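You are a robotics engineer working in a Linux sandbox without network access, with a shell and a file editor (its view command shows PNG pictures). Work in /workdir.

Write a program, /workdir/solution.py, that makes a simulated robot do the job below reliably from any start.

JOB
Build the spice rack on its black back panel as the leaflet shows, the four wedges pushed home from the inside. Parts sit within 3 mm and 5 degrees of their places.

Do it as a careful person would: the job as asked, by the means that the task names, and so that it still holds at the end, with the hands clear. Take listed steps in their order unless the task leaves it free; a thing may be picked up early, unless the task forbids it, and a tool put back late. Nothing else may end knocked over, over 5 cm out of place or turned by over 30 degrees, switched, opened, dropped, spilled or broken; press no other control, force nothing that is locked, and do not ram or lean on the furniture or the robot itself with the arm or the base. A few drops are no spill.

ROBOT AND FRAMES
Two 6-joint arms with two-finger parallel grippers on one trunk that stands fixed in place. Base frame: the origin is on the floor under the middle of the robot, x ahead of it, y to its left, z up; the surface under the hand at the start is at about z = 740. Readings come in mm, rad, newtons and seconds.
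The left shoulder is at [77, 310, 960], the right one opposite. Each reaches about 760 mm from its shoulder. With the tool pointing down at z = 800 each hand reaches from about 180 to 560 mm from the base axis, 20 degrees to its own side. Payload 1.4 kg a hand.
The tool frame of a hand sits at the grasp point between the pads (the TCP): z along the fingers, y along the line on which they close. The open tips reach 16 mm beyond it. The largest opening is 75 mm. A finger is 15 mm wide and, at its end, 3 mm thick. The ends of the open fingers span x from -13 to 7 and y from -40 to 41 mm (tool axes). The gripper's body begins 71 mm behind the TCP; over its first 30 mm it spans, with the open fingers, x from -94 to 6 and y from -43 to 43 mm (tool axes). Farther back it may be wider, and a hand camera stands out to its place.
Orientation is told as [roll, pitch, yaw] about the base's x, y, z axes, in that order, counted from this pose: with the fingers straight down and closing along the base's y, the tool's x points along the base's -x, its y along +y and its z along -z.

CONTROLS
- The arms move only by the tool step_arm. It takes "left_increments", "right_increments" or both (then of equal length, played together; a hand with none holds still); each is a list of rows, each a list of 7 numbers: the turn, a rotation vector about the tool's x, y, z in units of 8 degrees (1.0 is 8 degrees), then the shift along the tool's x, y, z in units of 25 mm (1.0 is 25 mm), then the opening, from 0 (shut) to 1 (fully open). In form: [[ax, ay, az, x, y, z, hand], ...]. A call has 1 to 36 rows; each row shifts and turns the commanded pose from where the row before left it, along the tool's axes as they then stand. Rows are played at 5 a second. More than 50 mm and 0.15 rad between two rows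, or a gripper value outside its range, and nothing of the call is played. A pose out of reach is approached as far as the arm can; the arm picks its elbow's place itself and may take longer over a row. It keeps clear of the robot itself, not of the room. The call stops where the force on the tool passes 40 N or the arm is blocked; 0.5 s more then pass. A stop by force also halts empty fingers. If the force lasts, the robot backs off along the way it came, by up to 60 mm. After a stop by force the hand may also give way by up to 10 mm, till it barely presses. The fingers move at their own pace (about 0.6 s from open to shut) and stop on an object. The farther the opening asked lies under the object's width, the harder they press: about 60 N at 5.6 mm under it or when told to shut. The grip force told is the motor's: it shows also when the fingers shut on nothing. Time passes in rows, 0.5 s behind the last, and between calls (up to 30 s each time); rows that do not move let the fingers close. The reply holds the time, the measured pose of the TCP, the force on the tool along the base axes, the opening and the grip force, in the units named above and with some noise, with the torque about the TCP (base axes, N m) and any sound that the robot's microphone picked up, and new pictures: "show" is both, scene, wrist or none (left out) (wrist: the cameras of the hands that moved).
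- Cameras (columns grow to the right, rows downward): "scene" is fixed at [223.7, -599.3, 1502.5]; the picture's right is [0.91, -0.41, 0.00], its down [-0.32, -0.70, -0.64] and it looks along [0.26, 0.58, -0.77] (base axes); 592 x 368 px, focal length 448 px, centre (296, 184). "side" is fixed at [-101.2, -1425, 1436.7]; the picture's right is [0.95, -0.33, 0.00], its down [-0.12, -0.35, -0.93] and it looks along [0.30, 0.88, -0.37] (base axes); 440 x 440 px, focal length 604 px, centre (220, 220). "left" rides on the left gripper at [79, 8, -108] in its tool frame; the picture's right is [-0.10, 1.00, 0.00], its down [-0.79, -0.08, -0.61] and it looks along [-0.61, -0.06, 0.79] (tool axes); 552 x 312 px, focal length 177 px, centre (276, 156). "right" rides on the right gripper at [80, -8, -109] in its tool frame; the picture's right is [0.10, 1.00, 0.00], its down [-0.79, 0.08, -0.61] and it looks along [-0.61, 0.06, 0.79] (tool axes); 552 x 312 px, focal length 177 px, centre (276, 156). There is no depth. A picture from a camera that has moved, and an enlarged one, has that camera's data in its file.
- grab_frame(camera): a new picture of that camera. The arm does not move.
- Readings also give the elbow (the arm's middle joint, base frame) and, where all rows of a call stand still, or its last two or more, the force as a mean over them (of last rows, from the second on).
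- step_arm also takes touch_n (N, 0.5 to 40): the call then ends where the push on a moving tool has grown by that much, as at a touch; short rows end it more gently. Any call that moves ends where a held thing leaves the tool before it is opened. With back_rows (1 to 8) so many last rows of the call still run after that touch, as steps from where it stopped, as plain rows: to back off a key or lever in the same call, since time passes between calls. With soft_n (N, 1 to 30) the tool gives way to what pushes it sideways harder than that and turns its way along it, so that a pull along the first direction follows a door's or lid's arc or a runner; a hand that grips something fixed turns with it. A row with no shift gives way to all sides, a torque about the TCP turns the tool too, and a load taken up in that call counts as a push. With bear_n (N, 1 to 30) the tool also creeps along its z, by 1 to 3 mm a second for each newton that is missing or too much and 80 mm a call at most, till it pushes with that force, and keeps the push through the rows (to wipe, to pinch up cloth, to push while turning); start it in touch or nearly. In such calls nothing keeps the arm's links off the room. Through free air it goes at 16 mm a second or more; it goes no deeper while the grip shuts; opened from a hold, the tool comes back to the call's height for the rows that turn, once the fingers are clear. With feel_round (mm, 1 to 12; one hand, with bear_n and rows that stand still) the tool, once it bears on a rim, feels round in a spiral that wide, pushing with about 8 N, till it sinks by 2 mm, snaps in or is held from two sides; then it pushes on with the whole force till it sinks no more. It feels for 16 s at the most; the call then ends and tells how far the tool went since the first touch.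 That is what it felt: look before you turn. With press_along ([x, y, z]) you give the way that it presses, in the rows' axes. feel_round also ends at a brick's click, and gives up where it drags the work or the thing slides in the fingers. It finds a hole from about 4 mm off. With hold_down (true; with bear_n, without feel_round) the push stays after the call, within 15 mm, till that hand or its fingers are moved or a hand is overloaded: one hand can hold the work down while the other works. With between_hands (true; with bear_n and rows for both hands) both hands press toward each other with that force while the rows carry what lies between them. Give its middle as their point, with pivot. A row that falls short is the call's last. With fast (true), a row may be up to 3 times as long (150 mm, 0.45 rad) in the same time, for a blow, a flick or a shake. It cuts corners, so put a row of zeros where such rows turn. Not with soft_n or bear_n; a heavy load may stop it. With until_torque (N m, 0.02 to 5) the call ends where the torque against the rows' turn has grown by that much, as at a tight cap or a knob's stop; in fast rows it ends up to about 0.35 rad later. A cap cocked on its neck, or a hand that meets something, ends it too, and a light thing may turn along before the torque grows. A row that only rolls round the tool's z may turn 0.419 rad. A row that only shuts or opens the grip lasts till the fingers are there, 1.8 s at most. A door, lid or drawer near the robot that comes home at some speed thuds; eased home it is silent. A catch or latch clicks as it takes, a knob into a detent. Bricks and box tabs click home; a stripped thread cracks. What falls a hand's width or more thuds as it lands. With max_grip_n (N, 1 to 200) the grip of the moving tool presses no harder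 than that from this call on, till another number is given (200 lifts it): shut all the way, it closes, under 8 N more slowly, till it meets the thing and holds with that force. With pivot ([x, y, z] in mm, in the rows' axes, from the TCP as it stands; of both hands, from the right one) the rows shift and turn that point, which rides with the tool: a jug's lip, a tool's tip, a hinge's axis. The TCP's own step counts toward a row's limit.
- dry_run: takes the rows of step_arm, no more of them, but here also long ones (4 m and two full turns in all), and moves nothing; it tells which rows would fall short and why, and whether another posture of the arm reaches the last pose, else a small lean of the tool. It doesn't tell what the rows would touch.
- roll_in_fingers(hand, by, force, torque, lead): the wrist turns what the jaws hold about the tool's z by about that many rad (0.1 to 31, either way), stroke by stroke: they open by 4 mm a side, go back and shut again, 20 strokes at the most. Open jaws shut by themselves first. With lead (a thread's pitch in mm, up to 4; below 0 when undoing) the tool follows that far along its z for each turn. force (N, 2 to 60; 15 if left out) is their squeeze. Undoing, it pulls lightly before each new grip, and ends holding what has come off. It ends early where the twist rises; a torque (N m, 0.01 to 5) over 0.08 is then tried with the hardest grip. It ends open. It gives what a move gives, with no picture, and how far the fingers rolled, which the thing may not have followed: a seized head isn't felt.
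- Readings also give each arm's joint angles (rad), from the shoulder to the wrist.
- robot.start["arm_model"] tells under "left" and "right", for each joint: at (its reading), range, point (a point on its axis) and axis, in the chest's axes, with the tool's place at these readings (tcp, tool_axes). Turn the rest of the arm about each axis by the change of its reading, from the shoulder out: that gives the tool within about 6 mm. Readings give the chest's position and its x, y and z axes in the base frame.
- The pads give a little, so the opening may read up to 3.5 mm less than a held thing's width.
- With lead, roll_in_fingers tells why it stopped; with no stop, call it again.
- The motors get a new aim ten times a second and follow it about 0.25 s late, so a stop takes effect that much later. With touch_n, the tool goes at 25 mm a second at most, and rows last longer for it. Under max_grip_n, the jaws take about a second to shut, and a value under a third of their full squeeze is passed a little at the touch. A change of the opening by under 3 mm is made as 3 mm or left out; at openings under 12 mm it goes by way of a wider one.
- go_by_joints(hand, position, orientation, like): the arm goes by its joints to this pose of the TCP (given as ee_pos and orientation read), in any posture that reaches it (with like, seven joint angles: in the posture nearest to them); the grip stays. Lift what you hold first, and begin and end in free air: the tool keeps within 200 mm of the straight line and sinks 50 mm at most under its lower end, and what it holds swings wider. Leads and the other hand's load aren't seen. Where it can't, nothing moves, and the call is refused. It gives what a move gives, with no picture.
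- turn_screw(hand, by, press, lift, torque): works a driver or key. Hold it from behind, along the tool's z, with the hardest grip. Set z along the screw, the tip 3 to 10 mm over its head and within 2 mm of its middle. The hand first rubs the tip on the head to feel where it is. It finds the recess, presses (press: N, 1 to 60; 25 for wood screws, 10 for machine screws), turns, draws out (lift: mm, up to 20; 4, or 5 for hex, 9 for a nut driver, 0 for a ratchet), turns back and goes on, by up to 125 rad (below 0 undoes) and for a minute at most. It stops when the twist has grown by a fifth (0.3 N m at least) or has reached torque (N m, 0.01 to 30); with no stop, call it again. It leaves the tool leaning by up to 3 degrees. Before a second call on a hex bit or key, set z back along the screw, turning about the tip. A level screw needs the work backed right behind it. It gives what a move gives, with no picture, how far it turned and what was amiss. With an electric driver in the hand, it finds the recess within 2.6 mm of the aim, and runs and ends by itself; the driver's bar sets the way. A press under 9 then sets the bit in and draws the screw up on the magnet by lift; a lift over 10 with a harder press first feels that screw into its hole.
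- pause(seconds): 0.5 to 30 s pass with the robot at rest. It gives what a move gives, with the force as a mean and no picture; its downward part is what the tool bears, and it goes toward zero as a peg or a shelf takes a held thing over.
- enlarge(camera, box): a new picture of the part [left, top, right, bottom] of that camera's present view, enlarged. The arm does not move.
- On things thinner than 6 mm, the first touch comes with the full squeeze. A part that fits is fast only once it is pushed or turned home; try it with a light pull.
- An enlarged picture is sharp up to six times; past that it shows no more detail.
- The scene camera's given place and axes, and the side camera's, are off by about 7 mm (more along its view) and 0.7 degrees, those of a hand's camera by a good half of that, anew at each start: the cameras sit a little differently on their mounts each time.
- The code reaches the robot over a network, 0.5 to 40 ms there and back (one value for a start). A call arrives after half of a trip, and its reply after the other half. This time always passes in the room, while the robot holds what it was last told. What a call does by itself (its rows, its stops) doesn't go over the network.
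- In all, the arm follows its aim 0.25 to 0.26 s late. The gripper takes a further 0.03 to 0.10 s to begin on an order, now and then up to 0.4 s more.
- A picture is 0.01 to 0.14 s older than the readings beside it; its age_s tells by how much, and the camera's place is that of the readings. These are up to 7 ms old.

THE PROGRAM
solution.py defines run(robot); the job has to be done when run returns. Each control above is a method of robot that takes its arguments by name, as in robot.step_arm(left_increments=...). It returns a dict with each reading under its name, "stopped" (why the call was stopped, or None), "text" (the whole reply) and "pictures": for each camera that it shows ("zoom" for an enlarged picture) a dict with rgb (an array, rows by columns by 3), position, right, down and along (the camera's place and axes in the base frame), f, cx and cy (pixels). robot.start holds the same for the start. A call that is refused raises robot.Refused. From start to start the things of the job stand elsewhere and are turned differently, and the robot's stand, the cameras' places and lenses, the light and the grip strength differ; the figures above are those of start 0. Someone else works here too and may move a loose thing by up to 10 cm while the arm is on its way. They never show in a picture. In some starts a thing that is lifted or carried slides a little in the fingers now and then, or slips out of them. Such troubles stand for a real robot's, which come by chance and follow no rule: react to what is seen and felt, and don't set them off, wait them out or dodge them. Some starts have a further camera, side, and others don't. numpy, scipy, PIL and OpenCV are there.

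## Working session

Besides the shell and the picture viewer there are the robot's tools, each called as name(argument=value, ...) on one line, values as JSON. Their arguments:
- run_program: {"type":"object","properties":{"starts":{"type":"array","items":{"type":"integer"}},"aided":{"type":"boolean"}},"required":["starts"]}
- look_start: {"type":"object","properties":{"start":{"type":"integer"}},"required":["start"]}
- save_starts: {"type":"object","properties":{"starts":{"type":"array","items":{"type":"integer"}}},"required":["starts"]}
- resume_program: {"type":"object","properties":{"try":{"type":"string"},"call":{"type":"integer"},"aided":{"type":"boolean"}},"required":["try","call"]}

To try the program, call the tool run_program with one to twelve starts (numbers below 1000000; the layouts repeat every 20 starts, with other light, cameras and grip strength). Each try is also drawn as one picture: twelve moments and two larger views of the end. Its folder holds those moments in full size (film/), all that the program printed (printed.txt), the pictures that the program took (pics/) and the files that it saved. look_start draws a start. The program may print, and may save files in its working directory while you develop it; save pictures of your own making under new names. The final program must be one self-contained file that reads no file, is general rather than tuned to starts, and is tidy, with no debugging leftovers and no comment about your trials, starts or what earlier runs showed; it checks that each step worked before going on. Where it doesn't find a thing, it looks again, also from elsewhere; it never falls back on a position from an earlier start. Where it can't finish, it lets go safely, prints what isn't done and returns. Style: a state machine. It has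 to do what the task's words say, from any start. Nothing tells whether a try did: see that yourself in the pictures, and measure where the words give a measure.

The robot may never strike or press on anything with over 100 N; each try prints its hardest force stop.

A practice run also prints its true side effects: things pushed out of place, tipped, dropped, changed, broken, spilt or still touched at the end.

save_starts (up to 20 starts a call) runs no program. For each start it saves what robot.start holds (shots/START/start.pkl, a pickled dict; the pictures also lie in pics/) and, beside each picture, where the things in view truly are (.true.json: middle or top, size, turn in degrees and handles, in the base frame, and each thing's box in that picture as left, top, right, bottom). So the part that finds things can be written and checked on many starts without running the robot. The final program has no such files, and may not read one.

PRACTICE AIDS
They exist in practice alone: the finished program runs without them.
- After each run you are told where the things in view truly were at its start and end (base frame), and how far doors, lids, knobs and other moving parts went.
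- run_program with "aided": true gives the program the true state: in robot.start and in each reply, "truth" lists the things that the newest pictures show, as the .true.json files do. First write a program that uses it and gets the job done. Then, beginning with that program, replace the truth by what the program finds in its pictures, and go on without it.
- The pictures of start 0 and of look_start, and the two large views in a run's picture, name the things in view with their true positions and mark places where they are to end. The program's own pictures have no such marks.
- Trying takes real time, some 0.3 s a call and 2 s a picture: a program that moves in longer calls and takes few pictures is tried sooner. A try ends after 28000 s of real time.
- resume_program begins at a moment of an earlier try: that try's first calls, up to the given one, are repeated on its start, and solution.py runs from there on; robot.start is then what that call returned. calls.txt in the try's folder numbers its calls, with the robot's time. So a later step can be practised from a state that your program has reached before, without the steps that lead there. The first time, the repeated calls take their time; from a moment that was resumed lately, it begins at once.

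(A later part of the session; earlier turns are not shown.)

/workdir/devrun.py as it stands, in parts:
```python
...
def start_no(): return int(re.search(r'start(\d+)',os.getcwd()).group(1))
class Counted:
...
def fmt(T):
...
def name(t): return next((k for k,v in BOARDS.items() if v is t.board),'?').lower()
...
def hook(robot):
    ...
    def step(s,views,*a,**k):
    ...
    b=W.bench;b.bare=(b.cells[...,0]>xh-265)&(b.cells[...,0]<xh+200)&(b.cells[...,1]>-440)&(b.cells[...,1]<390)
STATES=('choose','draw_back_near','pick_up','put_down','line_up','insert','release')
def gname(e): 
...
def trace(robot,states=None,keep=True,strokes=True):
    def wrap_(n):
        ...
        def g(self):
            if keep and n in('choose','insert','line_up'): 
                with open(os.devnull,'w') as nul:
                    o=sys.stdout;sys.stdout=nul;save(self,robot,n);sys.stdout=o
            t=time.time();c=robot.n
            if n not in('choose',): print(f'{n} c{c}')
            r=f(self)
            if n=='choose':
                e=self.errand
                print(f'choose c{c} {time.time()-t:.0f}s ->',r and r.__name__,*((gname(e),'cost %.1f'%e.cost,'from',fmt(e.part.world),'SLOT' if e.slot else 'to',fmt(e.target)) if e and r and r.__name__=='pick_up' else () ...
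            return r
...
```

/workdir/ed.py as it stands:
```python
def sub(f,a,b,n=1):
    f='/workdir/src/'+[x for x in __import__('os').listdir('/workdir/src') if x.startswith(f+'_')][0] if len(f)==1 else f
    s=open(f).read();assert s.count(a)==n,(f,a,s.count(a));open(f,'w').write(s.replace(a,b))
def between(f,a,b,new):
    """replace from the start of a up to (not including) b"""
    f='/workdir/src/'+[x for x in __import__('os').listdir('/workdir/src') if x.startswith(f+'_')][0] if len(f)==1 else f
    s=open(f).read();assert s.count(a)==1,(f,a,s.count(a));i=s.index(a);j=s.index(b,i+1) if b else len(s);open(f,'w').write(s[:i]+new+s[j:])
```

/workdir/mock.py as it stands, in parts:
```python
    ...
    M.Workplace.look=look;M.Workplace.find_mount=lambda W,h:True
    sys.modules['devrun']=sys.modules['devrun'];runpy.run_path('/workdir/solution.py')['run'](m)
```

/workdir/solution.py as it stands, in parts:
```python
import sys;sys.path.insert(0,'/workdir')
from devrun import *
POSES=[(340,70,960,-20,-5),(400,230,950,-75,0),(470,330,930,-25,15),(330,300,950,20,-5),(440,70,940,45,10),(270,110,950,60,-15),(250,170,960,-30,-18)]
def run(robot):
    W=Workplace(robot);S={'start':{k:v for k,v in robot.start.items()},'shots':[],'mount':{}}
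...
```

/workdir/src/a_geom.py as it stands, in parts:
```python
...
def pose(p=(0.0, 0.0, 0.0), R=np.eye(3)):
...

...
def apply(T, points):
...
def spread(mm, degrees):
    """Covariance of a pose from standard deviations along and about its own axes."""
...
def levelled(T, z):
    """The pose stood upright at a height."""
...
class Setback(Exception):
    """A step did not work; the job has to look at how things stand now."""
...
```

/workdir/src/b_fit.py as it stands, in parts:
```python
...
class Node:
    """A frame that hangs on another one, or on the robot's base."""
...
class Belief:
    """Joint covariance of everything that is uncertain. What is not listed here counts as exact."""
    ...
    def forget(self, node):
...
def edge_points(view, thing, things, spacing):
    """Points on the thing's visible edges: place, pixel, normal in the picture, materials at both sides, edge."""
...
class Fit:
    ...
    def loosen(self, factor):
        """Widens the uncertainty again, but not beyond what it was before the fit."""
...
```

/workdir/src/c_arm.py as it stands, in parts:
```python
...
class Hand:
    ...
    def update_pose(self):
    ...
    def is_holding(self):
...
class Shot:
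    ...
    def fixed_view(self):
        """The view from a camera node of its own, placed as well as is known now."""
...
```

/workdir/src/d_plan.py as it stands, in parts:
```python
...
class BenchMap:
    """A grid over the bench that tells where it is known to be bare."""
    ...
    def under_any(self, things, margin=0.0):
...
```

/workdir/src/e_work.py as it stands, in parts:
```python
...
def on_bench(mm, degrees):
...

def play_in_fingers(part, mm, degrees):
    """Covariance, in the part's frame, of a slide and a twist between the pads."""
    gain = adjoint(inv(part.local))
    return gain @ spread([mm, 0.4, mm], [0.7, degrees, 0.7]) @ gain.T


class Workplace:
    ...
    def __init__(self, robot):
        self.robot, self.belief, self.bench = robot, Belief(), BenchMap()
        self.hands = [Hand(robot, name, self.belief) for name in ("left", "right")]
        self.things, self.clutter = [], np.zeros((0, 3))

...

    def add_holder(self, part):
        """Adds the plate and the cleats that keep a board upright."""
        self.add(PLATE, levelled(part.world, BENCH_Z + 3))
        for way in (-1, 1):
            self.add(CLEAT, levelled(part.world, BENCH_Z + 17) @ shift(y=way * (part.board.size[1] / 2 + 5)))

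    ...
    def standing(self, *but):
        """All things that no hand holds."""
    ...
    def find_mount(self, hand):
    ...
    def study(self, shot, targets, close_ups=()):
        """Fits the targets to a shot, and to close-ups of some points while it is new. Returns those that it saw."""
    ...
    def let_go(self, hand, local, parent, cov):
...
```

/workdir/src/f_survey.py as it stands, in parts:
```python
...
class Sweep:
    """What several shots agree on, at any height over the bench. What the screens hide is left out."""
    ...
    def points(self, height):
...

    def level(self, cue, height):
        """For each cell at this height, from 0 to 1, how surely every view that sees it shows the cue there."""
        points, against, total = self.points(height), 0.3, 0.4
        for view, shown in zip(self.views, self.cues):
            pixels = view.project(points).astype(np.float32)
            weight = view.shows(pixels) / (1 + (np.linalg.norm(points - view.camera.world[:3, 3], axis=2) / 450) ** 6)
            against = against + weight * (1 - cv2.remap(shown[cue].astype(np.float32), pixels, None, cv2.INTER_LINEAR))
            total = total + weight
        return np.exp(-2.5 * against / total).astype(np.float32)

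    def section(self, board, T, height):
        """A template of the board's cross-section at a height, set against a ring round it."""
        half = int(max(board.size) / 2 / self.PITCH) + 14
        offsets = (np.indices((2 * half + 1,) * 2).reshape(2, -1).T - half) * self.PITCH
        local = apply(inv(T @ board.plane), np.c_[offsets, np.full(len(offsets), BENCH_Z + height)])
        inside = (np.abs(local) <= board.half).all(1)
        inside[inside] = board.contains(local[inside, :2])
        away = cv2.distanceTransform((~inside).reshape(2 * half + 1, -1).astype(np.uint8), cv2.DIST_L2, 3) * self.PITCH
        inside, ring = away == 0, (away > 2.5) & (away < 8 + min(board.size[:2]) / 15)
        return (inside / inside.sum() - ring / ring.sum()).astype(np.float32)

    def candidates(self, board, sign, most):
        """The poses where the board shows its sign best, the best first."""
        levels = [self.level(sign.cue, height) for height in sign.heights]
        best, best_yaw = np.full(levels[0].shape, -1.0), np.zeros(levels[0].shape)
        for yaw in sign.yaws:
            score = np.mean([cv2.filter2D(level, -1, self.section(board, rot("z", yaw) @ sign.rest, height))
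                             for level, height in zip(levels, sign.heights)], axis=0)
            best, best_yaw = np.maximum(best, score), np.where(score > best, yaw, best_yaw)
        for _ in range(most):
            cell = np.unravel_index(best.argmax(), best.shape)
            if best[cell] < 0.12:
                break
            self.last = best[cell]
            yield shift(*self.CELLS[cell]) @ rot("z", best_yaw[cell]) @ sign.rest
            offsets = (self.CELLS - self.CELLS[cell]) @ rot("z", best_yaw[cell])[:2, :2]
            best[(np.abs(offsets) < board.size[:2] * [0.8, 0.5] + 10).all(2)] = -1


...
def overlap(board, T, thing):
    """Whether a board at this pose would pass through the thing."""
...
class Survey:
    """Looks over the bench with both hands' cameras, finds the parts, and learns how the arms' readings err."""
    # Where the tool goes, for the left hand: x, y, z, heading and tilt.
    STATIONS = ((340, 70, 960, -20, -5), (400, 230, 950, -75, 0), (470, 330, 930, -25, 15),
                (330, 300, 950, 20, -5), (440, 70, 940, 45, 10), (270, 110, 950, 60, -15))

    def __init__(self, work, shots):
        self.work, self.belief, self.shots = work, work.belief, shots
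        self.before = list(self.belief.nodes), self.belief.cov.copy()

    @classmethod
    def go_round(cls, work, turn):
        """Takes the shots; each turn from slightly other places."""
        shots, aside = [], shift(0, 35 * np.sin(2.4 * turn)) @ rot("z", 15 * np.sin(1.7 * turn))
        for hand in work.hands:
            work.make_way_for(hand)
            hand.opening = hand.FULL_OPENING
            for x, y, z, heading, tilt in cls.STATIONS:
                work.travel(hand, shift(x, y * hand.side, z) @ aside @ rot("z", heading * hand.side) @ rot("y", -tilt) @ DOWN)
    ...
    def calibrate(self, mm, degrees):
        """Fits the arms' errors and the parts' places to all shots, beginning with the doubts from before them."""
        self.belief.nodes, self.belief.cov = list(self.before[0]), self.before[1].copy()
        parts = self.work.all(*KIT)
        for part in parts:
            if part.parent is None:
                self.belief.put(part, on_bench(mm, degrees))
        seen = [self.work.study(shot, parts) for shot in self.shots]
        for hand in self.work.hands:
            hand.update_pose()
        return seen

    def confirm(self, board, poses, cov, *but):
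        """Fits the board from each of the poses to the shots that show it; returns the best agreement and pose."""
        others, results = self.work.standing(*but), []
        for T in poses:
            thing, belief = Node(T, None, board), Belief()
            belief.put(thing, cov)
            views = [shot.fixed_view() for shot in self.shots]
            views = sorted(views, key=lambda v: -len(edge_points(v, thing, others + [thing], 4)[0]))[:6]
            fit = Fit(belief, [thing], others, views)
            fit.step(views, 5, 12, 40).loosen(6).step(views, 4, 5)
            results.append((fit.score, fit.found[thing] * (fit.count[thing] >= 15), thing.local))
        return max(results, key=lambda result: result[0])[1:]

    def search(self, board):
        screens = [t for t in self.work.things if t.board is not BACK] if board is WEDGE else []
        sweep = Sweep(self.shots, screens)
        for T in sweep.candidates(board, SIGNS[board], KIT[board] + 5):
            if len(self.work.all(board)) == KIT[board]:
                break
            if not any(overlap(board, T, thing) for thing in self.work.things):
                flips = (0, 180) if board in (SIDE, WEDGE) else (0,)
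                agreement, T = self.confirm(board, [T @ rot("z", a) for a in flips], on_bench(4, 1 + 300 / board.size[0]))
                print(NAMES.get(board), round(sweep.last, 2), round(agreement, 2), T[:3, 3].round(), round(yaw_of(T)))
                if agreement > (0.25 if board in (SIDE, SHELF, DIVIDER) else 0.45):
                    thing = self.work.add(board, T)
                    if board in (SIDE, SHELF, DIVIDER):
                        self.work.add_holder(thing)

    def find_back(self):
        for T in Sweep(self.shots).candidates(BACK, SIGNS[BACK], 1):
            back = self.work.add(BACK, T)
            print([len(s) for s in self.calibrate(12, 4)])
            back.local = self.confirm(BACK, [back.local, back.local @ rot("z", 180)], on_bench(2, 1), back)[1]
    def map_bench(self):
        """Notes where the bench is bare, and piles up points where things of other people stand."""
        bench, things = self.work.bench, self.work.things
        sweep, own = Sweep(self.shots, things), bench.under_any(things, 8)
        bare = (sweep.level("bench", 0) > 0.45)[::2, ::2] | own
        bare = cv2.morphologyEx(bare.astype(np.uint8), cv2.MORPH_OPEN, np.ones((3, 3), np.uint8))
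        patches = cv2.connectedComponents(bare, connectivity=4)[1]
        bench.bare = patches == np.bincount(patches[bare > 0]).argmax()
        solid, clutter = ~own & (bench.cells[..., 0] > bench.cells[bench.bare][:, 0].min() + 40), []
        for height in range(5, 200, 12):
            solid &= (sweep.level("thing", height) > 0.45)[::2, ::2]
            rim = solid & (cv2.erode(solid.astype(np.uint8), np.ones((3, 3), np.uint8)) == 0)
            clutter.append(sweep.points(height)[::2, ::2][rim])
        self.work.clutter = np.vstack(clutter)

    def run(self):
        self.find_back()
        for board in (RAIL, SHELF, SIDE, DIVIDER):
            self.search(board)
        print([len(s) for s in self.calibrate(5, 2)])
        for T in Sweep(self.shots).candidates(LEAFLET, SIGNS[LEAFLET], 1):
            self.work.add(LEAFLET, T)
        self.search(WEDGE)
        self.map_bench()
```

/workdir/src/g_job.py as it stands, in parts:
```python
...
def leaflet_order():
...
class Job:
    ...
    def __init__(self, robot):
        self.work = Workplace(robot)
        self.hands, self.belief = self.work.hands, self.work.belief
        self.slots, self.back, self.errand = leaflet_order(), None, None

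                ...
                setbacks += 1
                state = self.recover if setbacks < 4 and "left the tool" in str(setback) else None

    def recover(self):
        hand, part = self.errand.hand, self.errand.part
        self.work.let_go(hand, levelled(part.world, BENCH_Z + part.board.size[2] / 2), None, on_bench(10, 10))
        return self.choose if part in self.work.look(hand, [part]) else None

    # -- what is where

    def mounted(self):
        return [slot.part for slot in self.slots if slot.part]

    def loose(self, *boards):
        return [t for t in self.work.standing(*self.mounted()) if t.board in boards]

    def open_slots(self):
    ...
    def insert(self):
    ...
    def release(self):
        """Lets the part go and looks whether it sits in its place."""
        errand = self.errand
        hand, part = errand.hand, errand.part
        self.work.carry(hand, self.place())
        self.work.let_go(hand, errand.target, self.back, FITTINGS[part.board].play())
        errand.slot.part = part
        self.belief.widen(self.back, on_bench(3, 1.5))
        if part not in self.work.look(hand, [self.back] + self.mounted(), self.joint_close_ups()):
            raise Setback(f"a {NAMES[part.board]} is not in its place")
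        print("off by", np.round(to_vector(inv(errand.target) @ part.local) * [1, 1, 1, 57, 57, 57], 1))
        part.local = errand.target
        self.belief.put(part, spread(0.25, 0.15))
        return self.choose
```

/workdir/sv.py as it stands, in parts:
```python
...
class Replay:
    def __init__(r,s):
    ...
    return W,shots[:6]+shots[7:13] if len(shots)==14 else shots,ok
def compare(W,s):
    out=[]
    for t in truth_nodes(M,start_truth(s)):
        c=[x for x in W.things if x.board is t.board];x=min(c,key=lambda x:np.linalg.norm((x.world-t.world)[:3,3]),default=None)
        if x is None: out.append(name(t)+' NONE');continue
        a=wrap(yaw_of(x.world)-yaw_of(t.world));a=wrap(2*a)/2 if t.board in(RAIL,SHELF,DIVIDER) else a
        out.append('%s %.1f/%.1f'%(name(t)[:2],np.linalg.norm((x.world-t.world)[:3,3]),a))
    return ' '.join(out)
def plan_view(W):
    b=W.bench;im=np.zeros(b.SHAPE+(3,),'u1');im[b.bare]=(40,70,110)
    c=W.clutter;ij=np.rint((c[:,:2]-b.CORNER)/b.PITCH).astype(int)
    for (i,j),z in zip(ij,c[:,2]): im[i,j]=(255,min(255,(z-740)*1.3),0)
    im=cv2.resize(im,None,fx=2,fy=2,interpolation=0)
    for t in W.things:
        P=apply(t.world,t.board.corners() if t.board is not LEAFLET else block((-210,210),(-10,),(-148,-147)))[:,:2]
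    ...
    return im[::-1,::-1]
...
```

View /workdir/v/z.png

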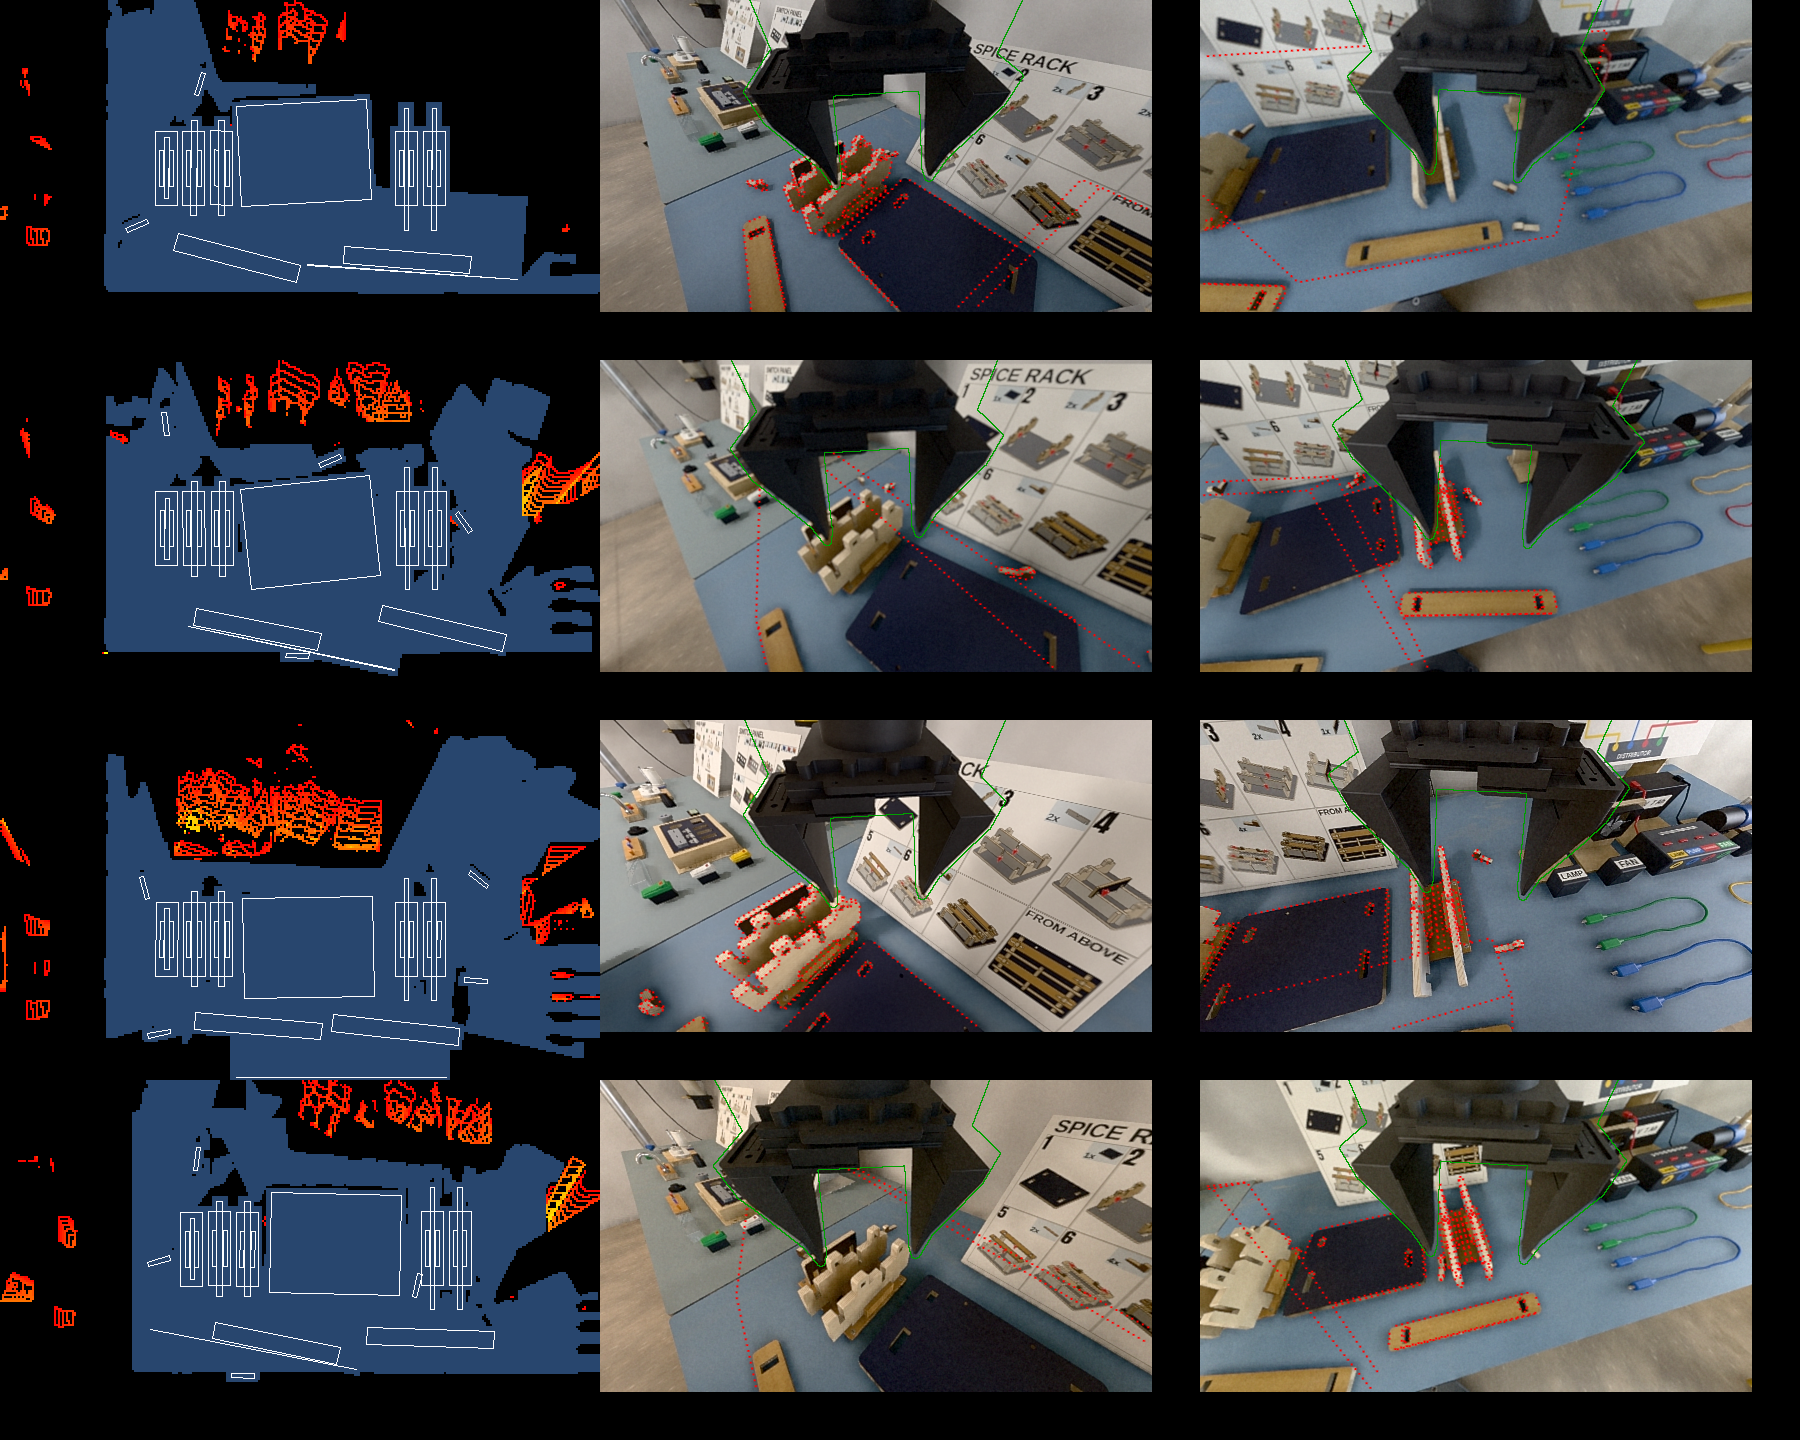

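```bash
cd /workdir && python3 - <<'E'
from ed import *
sub('f','''    def candidates(self, board, sign, most):
        """The poses where the board shows its sign best, the best first."""
        levels = [self.level(sign.cue, height) for height in sign.heights]
''','''    def bare(self):
        """The largest patch of bench that nothing stands on."""
        bare = cv2.morphologyEx((self.level("bench", 0) > 0.45).astype(np.uint8), cv2.MORPH_OPEN, np.ones((5, 5), np.uint8))
        patches = cv2.connectedComponents(bare, connectivity=4)[1]
        return patches == 1 + np.bincount(patches.ravel(), minlength=2)[1:].argmax()

    def behind_front_edge(self):
        return np.maximum.accumulate(self.bare().sum(1) > 60)[:, None]

    def candidates(self, board, sign, most):
        """The poses where the board shows its sign best, the best first."""
        levels = [self.level(sign.cue, height) * self.behind_front_edge() for height in sign.heights]
''')
between('f','''        bench, things = self.work.bench''','''        for height in range(5''','''        bench, things = self.work.bench, self.work.things
        sweep, own = Sweep(self.shots, things), bench.under_any(things, 8)
        bench.bare = sweep.bare()[::2, ::2] | own
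        solid, clutter = ~own & sweep.behind_front_edge()[::2], []
''')
sub('f','Sweep(self.shots).candidates(LEAFLET','Sweep(self.shots, self.work.things).candidates(LEAFLET')
sub('f','else 0.45','else 0.55')
E
python3 sv.py 22 25 30 38 | grep -v '^shelf\|^rail\|^side\|^div'
```

```text
[1, 1, 1, 1, 1, 1, 1, 1, 1, 1, 1, 1]
[8, 6, 7, 6, 3, 5, 7, 4, 7, 6, 5, 6]
wedge 0.52 0.7 [387. 325. 751.] 114
wedge 0.48 0.87 [ 303. -386.  751.] -104
wedge 0.45 0.71 [ 385. -372.  751.] 50
wedge 0.43 0.74 [671. 199. 751.] -18
== 22 39s ba 2.5/-0.0 si 2.6/-0.3 sh 1.2/-0.1 ra 2.9/-0.7 we 3.1/-0.4 we 3.9/-0.3 si 2.5/-0.3 sh 0.8/-0.2 ra 0.8/-0.5 we 1.6/0.3 we 1.8/-0.3 di 2.9/-0.4 2843
[1, 1, 1, 1, 1, 1, 1, 1, 1, 1, 1, 1]
[8, 5, 8, 6, 3, 2, 6, 5, 8, 6, 5, 6]
wedge 0.58 0.75 [ 514. -329.  751.] -145
wedge 0.54 0.65 [637. -60. 751.] 113
wedge 0.42 0.8 [710. 268. 751.] 6
wedge 0.38 0.86 [683. 361. 751.] 63
== 25 36s ba 2.9/0.2 si 1.5/0.0 sh 2.2/0.1 ra 2.5/-0.4 we 2.0/-1.0 we 2.5/0.1 si 1.6/-0.1 sh 2.3/0.1 ra 2.7/0.6 we 2.5/-0.9 we 2.0/0.4 di 1.9/-0.2 2219
[1, 1, 0, 1, 1, 1, 1, 1, 1, 1, 1, 1]
[8, 4, 5, 4, 3, 5, 8, 5, 6, 4, 4, 6]
wedge 0.59 0.82 [503. 310. 751.] -165
wedge 0.52 0.92 [ 519. -358.  751.] -128
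wedge 0.48 0.93 [ 317. -353.  751.] 86
wedge 0.47 0.89 [211. 281. 751.] 101
== 30 35s ba 2.2/0.0 si 1.1/-0.1 sh 1.0/-0.0 ra 0.8/0.2 we 1.7/-1.3 we 1.9/0.1 si 1.1/-0.1 sh 1.0/-0.0 ra 1.7/-0.4 we 0.7/-2.3 we 0.9/-0.5 di 1.3/-0.1 1838
[1, 1, 1, 1, 1, 1, 1, 1, 1, 1, 1, 1]
[8, 4, 8, 4, 5, 4, 7, 7, 8, 7, 6, 7]
wedge 0.62 0.82 [ 428. -235.  751.] 166
wedge 0.6 0.87 [476. 281. 751.] -75
wedge 0.46 0.82 [681. 205. 751.] -8
wedge 0.28 0.94 [ 420. -419.  751.] -159
== 38 31s ba 1.7/-0.2 si 1.2/-0.0 sh 1.7/0.0 ra 2.2/0.5 we 3.3/-0.2 we 1.3/1.0 si 1.4/-0.0 sh 1.5/0.0 ra 2.1/0.3 we 0.8/0.3 we 1.7/-0.1 di 1.3/0.1 2440
```

View /workdir/v/z.png

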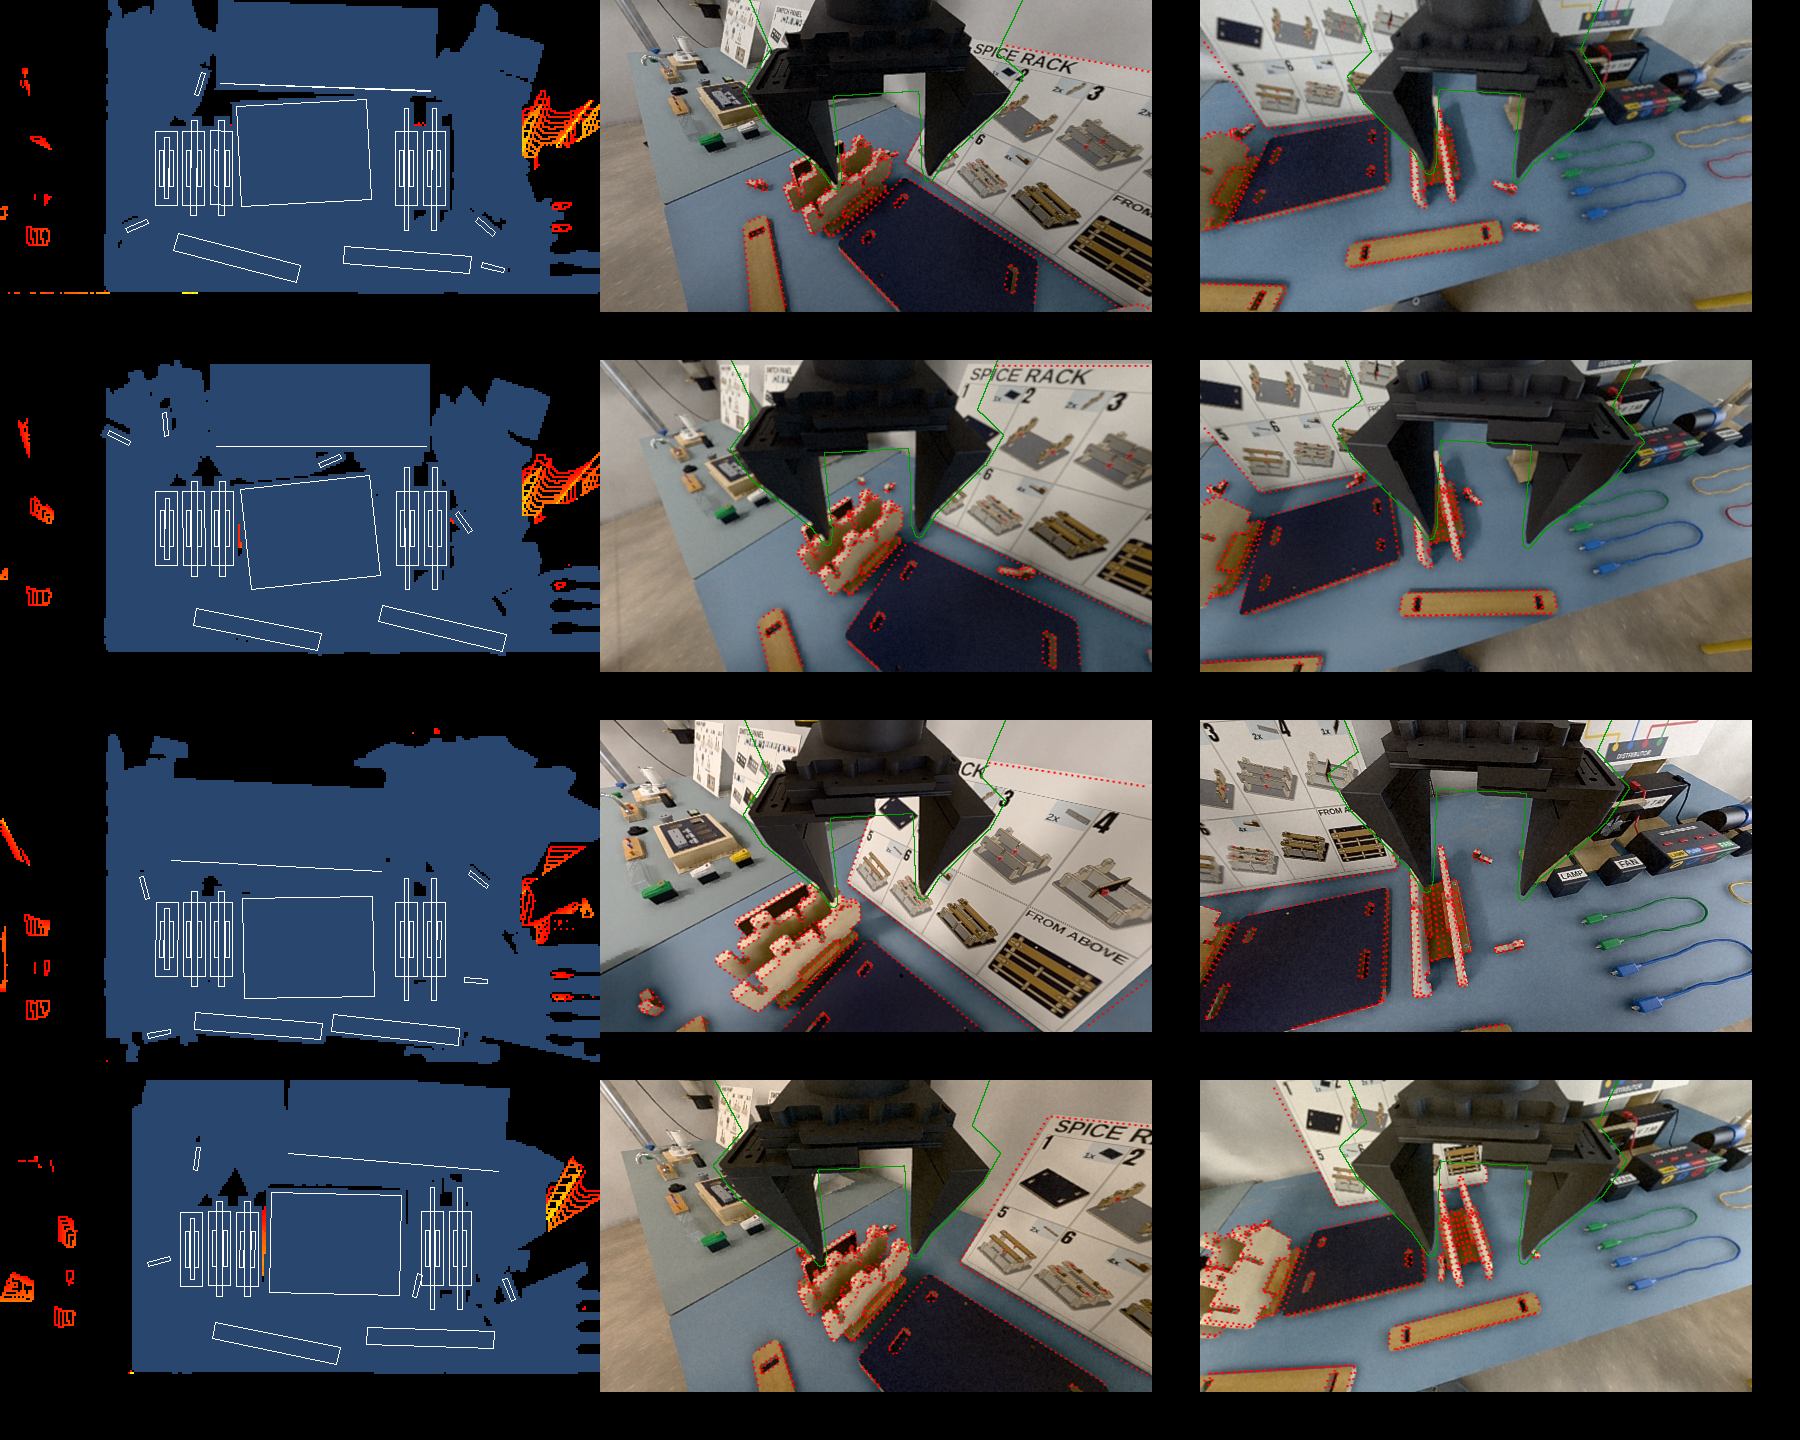

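```bash
cd /workdir && python3 - <<'E'
from ed import *
between('f','''    def level(self, cue, height):''','''    def section(self''','''    def level(self, cue, height):
        """For each cell at this height, from 0 to 1, how surely every view that sees it shows the cue there."""
        sums, origin = np.array([0.3, 0.4]), [*BenchMap.CORNER, BENCH_Z + height, 1]
        for view, shown in zip(self.views, self.cues):
            camera = view.camera.world
            lens = np.array([[view.f, 0, view.centre[0]], [0, view.f, view.centre[1]], [0, 0, 1]])
            warp = lens @ inv(camera)[:3] @ np.c_[[0, self.PITCH, 0, 0], [self.PITCH, 0, 0, 0], origin]
            votes = (np.dstack([1 - shown[cue], np.ones_like(shown[cue])]) * (1 - view.hidden[..., None])).astype(np.float32)
            votes = cv2.warpPerspective(votes, warp, self.CELLS.shape[1::-1], flags=cv2.INTER_LINEAR | cv2.WARP_INVERSE_MAP)
            squares = ((self.CELLS[:, :1, 0] - camera[0, 3]) ** 2 + (self.CELLS[:1, :, 1] - camera[1, 3]) ** 2
                       + (origin[2] - camera[2, 3]) ** 2) / 450 ** 2
            sums = sums + votes / (1 + squares * squares * squares)[..., None]
        return np.exp(-2.5 * sums[..., 0] / sums[..., 1]).astype(np.float32)

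''')
sub('f','''        return np.maximum.accumulate(self.bare().sum(1) > 60)[:, None]''','''        return self.CELLS[..., 0] > self.CELLS[(self.bare().sum(1) > 60).argmax(), 0, 0] + 12''')
sub('f','''        levels = [self.level(sign.cue, height) * self.behind_front_edge() for height in sign.heights]''','''        levels = np.array([self.level(sign.cue, height) for height in sign.heights]) * self.behind_front_edge()''')
sub('f','''            self.last = best[cell]\n''','')
between('f','''    def __init__(self, work, shots):''','''    @classmethod''','''    def __init__(self, work, shots):
        self.work, self.belief, self.shots = work, work.belief, shots
        for part in work.all(*KIT):
            self.belief.forget(part)
        self.before = list(self.belief.nodes), self.belief.cov.copy()

''')
between('f','''        for part in parts:
            if part.parent is None:''',None,'''        for part in parts:
            self.belief.put(part, on_bench(mm, degrees) if part.parent is None else SEATED)
        for shot in self.shots:
            self.work.study(shot, parts)
        for hand in self.work.hands:
            hand.update_pose()

    def confirm(self, board, poses, cov, *but):
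        """Fits the board from each of the poses to the shots that show it; returns the best agreement and pose."""
        others, results = self.work.standing(*but), []
        for T in poses:
            thing, belief = Node(T, None, board), Belief()
            belief.put(thing, cov)
            views = [shot.fixed_view() for shot in self.shots]
            views = sorted(views, key=lambda v: -len(edge_points(v, thing, others + [thing], 4)[0]))[:6]
            fit = Fit(belief, [thing], others, views)
            fit.step(views, 5, 12, 40).loosen(6).step(views, 4, 5)
            results.append((fit.score, fit.found[thing] * (fit.count[thing] >= 15), thing.local))
        return max(results, key=lambda result: result[0])[1:]

    def is_there(self, part):
        return self.confirm(part.board, [part.world], spread(1.5, 1), part)[0] > (0.4 if part.parent is None else 0.3)

    def find_back(self):
        work = self.work
        for T in Sweep(self.shots).candidates(BACK, SIGNS[BACK], 1):
            work.back = back = work.back or work.add(BACK, T)
            back.local = min(T, T @ rot("z", 180), key=lambda S: gap(S, back.local)[1])
            self.calibrate(12, 4)
            if not any(t.parent is back for t in work.things):
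                back.local = self.confirm(BACK, [back.local, back.local @ rot("z", 180)], on_bench(2, 1), back)[1]

    def search(self, board):
        """Adds the parts of this kind that are not known yet."""
        work, in_holder = self.work, board in (SIDE, SHELF, DIVIDER)
        if len(work.all(board)) == KIT[board]:
            return
        screens = [t for t in work.things if t.board is not BACK] if board is WEDGE else []
        for T in Sweep(self.shots, screens).candidates(board, SIGNS[board], KIT[board] + 5):
            if len(work.all(board)) < KIT[board] and not any(overlap(board, T, thing) for thing in work.things):
                flips = (0, 180) if board in (SIDE, WEDGE) else (0,)
                agreement, T = self.confirm(board, [T @ rot("z", a) for a in flips], on_bench(4, 1 + 300 / board.size[0]))
                if agreement > (0.25 if in_holder else 0.55):
                    part = work.add(board, T, on_bench(3, 3))
                    if in_holder and all(gap(T, plate.world)[0] > 60 or abs(apply(inv(plate.world), T[:3, 3])[1]) > 20
                                         for plate in work.all(PLATE)):
                        work.add_holder(part)

    def map_bench(self):
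        """Notes where the bench is bare, and piles up points where other people's things stand."""
        bench, things = self.work.bench, self.work.things
        sweep, own = Sweep(self.shots, things), bench.under_any(things, 16)
        bench.bare |= sweep.bare()[::2, ::2] | bench.under_any(things, 8)
        solid, clutter = ~own & sweep.behind_front_edge()[::2, ::2], []
        for height in range(5, 200, 12):
            solid &= (sweep.level("thing", height) > 0.45)[::2, ::2]
            rim = solid & (cv2.erode(solid.astype(np.uint8), np.ones((3, 3), np.uint8)) == 0)
            clutter.append(sweep.points(height)[::2, ::2][rim])
        self.work.clutter = np.vstack(clutter)

    def run(self):
        """Drops the parts that are no longer where they were and looks for the missing ones. Returns what is still missing."""
        work = self.work
        if work.back is None or not self.is_there(work.back):
            self.find_back()
        else:
            self.calibrate(3, 1.5)
        if work.back is None or not self.is_there(work.back):
            return [BACK]
        for part in work.all(SIDE, SHELF, DIVIDER, RAIL, WEDGE):
            if not self.is_there(part):
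                work.remove(part)
        for board in (RAIL, SHELF, SIDE, DIVIDER):
            self.search(board)
        self.calibrate(5, 2)
        if not work.all(LEAFLET):
            for T in Sweep(self.shots, work.things).candidates(LEAFLET, SIGNS[LEAFLET], 1):
                work.add(LEAFLET, T)
        self.search(WEDGE)
        self.map_bench()
        return [board for board, number in KIT.items() if len(work.all(board)) < number]
''')
sub('e','''def play_in_fingers(''','''SEATED = spread(0.25, 0.15)


def play_in_fingers(''')
sub('e','self.things, self.clutter = [], np.zeros((0, 3))','self.things, self.back, self.clutter = [], None, np.zeros((0, 3))')
sub('e','''    def add_holder(self, part):''','''    def remove(self, thing):
        self.things.remove(thing)
        self.belief.forget(thing)

    def add_holder(self, part):''')
sub('g','self.belief.put(part, spread(0.25, 0.15))','self.belief.put(part, SEATED)')
between('g','''        self.slots, self.back, self.errand = leaflet''','''    # -- what is where''','''        self.slots, self.errand, self.surveys = leaflet_order(), None, 0

    def run(self, state):
        setbacks = 0
        while state:
            try:
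                state = state()
            except Setback as setback:
                print("Setback:", setback)
                setbacks += 1
                state = self.recover if setbacks < 3 else None

    @property
    def back(self):
        return self.work.back

    def prepare(self):
        for hand in self.hands:
            if not self.work.find_mount(hand):
                raise Setback("mount")
        return self.survey

    def survey(self):
        self.surveys += 1
        missing = Survey.go_round(self.work, self.surveys - 1).run()
        for slot in self.slots:
            slot.part = slot.part if slot.part in self.work.things else None
        if missing:
            raise Setback(f"a {NAMES[missing[0]]} cannot be found")
        return self.choose

    def recover(self):
        for hand in self.hands:
            if hand.held and hand.is_holding():
                return None
            if hand.held:
                self.work.let_go(hand, levelled(hand.held.world, BENCH_Z + hand.held.board.size[2] / 2), None, on_bench(10, 10))
        return self.survey

''')
sub('devrun.py',"STATES=('choose'","STATES=('survey','recover','choose'")
sub('devrun.py',"""            r=f(self)
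""","""            QUIET[0]=n=='survey'
            try: r=f(self)
            finally:
                QUIET[0]=False
                if n=='survey': print('  survey %.0fs'%(time.time()-t),compare(self.work,start_no()) if self.surveys==1 else [(name(p),fmt(p.world)) for p in self.work.all(*KIT) if p.parent is None])
""")
s=open('sv.py').read();i=s.index('def compare');j=s.index('def plan_view');cmp_=s[i:j];open('sv.py','w').write(s[:i]+s[j:])
open('devrun.py','a').write(cmp_+'''def whole(robot,**k):
    robot=Counted(robot);hook(robot);trace(robot,**k);J=Job(robot);J.run(J.prepare);print('END c%d'%robot.n,len(J.mounted()),'mounted')
''')
open('solution.py','w').write('''import sys;sys.path.insert(0,'/workdir')
from devrun import *
def run(robot): whole(robot)
''')
E
python3 sv.py 21 24 38; cat mock.py | head -50
```

```text
== 21 30s ba 1.4/0.0 si 0.5/0.1 sh 1.3/0.1 ra 1.0/0.4 we 0.8/0.4 we 2.1/0.7 si 0.6/0.0 sh 1.3/0.1 ra 1.1/0.4 we 0.4/-0.7 we 1.4/-0.1 di 0.7/0.1 2376
== 24 27s ba 1.0/-0.1 si 1.3/-0.0 sh 1.2/-0.1 ra 0.8/-0.3 we 1.8/0.6 we 1.6/0.9 si 1.4/-0.2 sh 1.3/-0.1 ra 0.6/0.1 we 1.3/1.0 we 1.5/-2.5 di 1.5/-0.1 2918
== 38 20s ba 1.7/-0.2 si 1.2/-0.0 sh 1.7/0.0 ra 2.2/0.5 we 3.3/-0.2 we 1.3/1.0 si 1.4/-0.0 sh 1.5/0.0 ra 2.1/0.3 we 0.8/0.3 we 1.7/-0.1 di 1.3/0.1 2116
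"""Kinematic stand-in for catching Python errors; pictures are blank."""
from devrun import *
from lib0 import R2ori
class Mock:
    class Refused(Exception): pass
    def __init__(s,n):
        s.start=pickle.load(open(f'/workdir/shots/{n%20}/start.pkl','rb'));s.r=dict(s.start);s.L={};s.C={};s.mt={};s.t=0;s.widths=lambda h:0
        for h in('left','right'):
            s.L[h]=M.Linkage(s.start['arm_model'][h],M.shift(0,0,960));s.C[h]=s.L[h].tool.copy();s.mt[h]=M.inv(s.C[h])@camT(s.start['pictures'][h])
    def step_arm(s,show=None,left_increments=None,right_increments=None,**k):
        for h,rows in(('left',left_increments),('right',right_increments)):
            if not rows: continue
            assert len(rows)<=36
            for r in rows:
                r=np.array(r);assert 0<=r[6]<=1 and np.linalg.norm(r[3:6])<=2 and np.linalg.norm(r[:3])*np.radians(8)<=.15,r
                s.C[h]=s.C[h]@M.from_vector(np.r_[r[3:6]*25,np.radians(r[:3]*8)])
            q,ok=s.L[h].solve(s.C[h][None])
            if not ok[0] or s.L[h].margin(q[0])<-.1: print('MOCK out of reach',h,fmt(s.C[h]),q)
            s.t+=.2*len(rows)+.5
            s.r.update({h+'_ee_pos':list(s.C[h][:3,3]),h+'_orientation':list(R2ori(s.C[h][:3,:3])),h+'_joint angles':list(np.insert(q[0],2,0)),h+'_width':max(r[6]*75,s.widths(h)),'text':'','stopped':None,'time_s':s.t})
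        return dict(s.r)
    def pause(s,seconds): return dict(s.r)
    def grab_frame(s,camera):
        p=dict(s.start['pictures'][camera])
        if camera in s.C:
            T=s.C[camera]@s.mt[camera];p.update(position=T[:3,3],right=T[:3,0],down=T[:3,1],along=T[:3,2])
        return {'pictures':{camera:p}}
    def enlarge(s,camera,box): return {'pictures':{'zoom':s.grab_frame(camera)['pictures'][camera]}}
if __name__=='__main__':
    import runpy
    n=int(sys.argv[1]);os.makedirs(f'/tmp/m/start{n}',exist_ok=True);os.chdir(f'/tmp/m/start{n}')
    m=Mock(n);m.widths=lambda h:11
    def look(W,hand,targets,close_ups=(),**k):
        v=hand.shoot().views()[0];[v.box_round(c()) for c in close_ups];return list(targets)
    M.Workplace.look=look;M.Workplace.find_mount=lambda W,h:True
    sys.modules['devrun']=sys.modules['devrun'];runpy.run_path('/workdir/solution.py')['run'](m)
```

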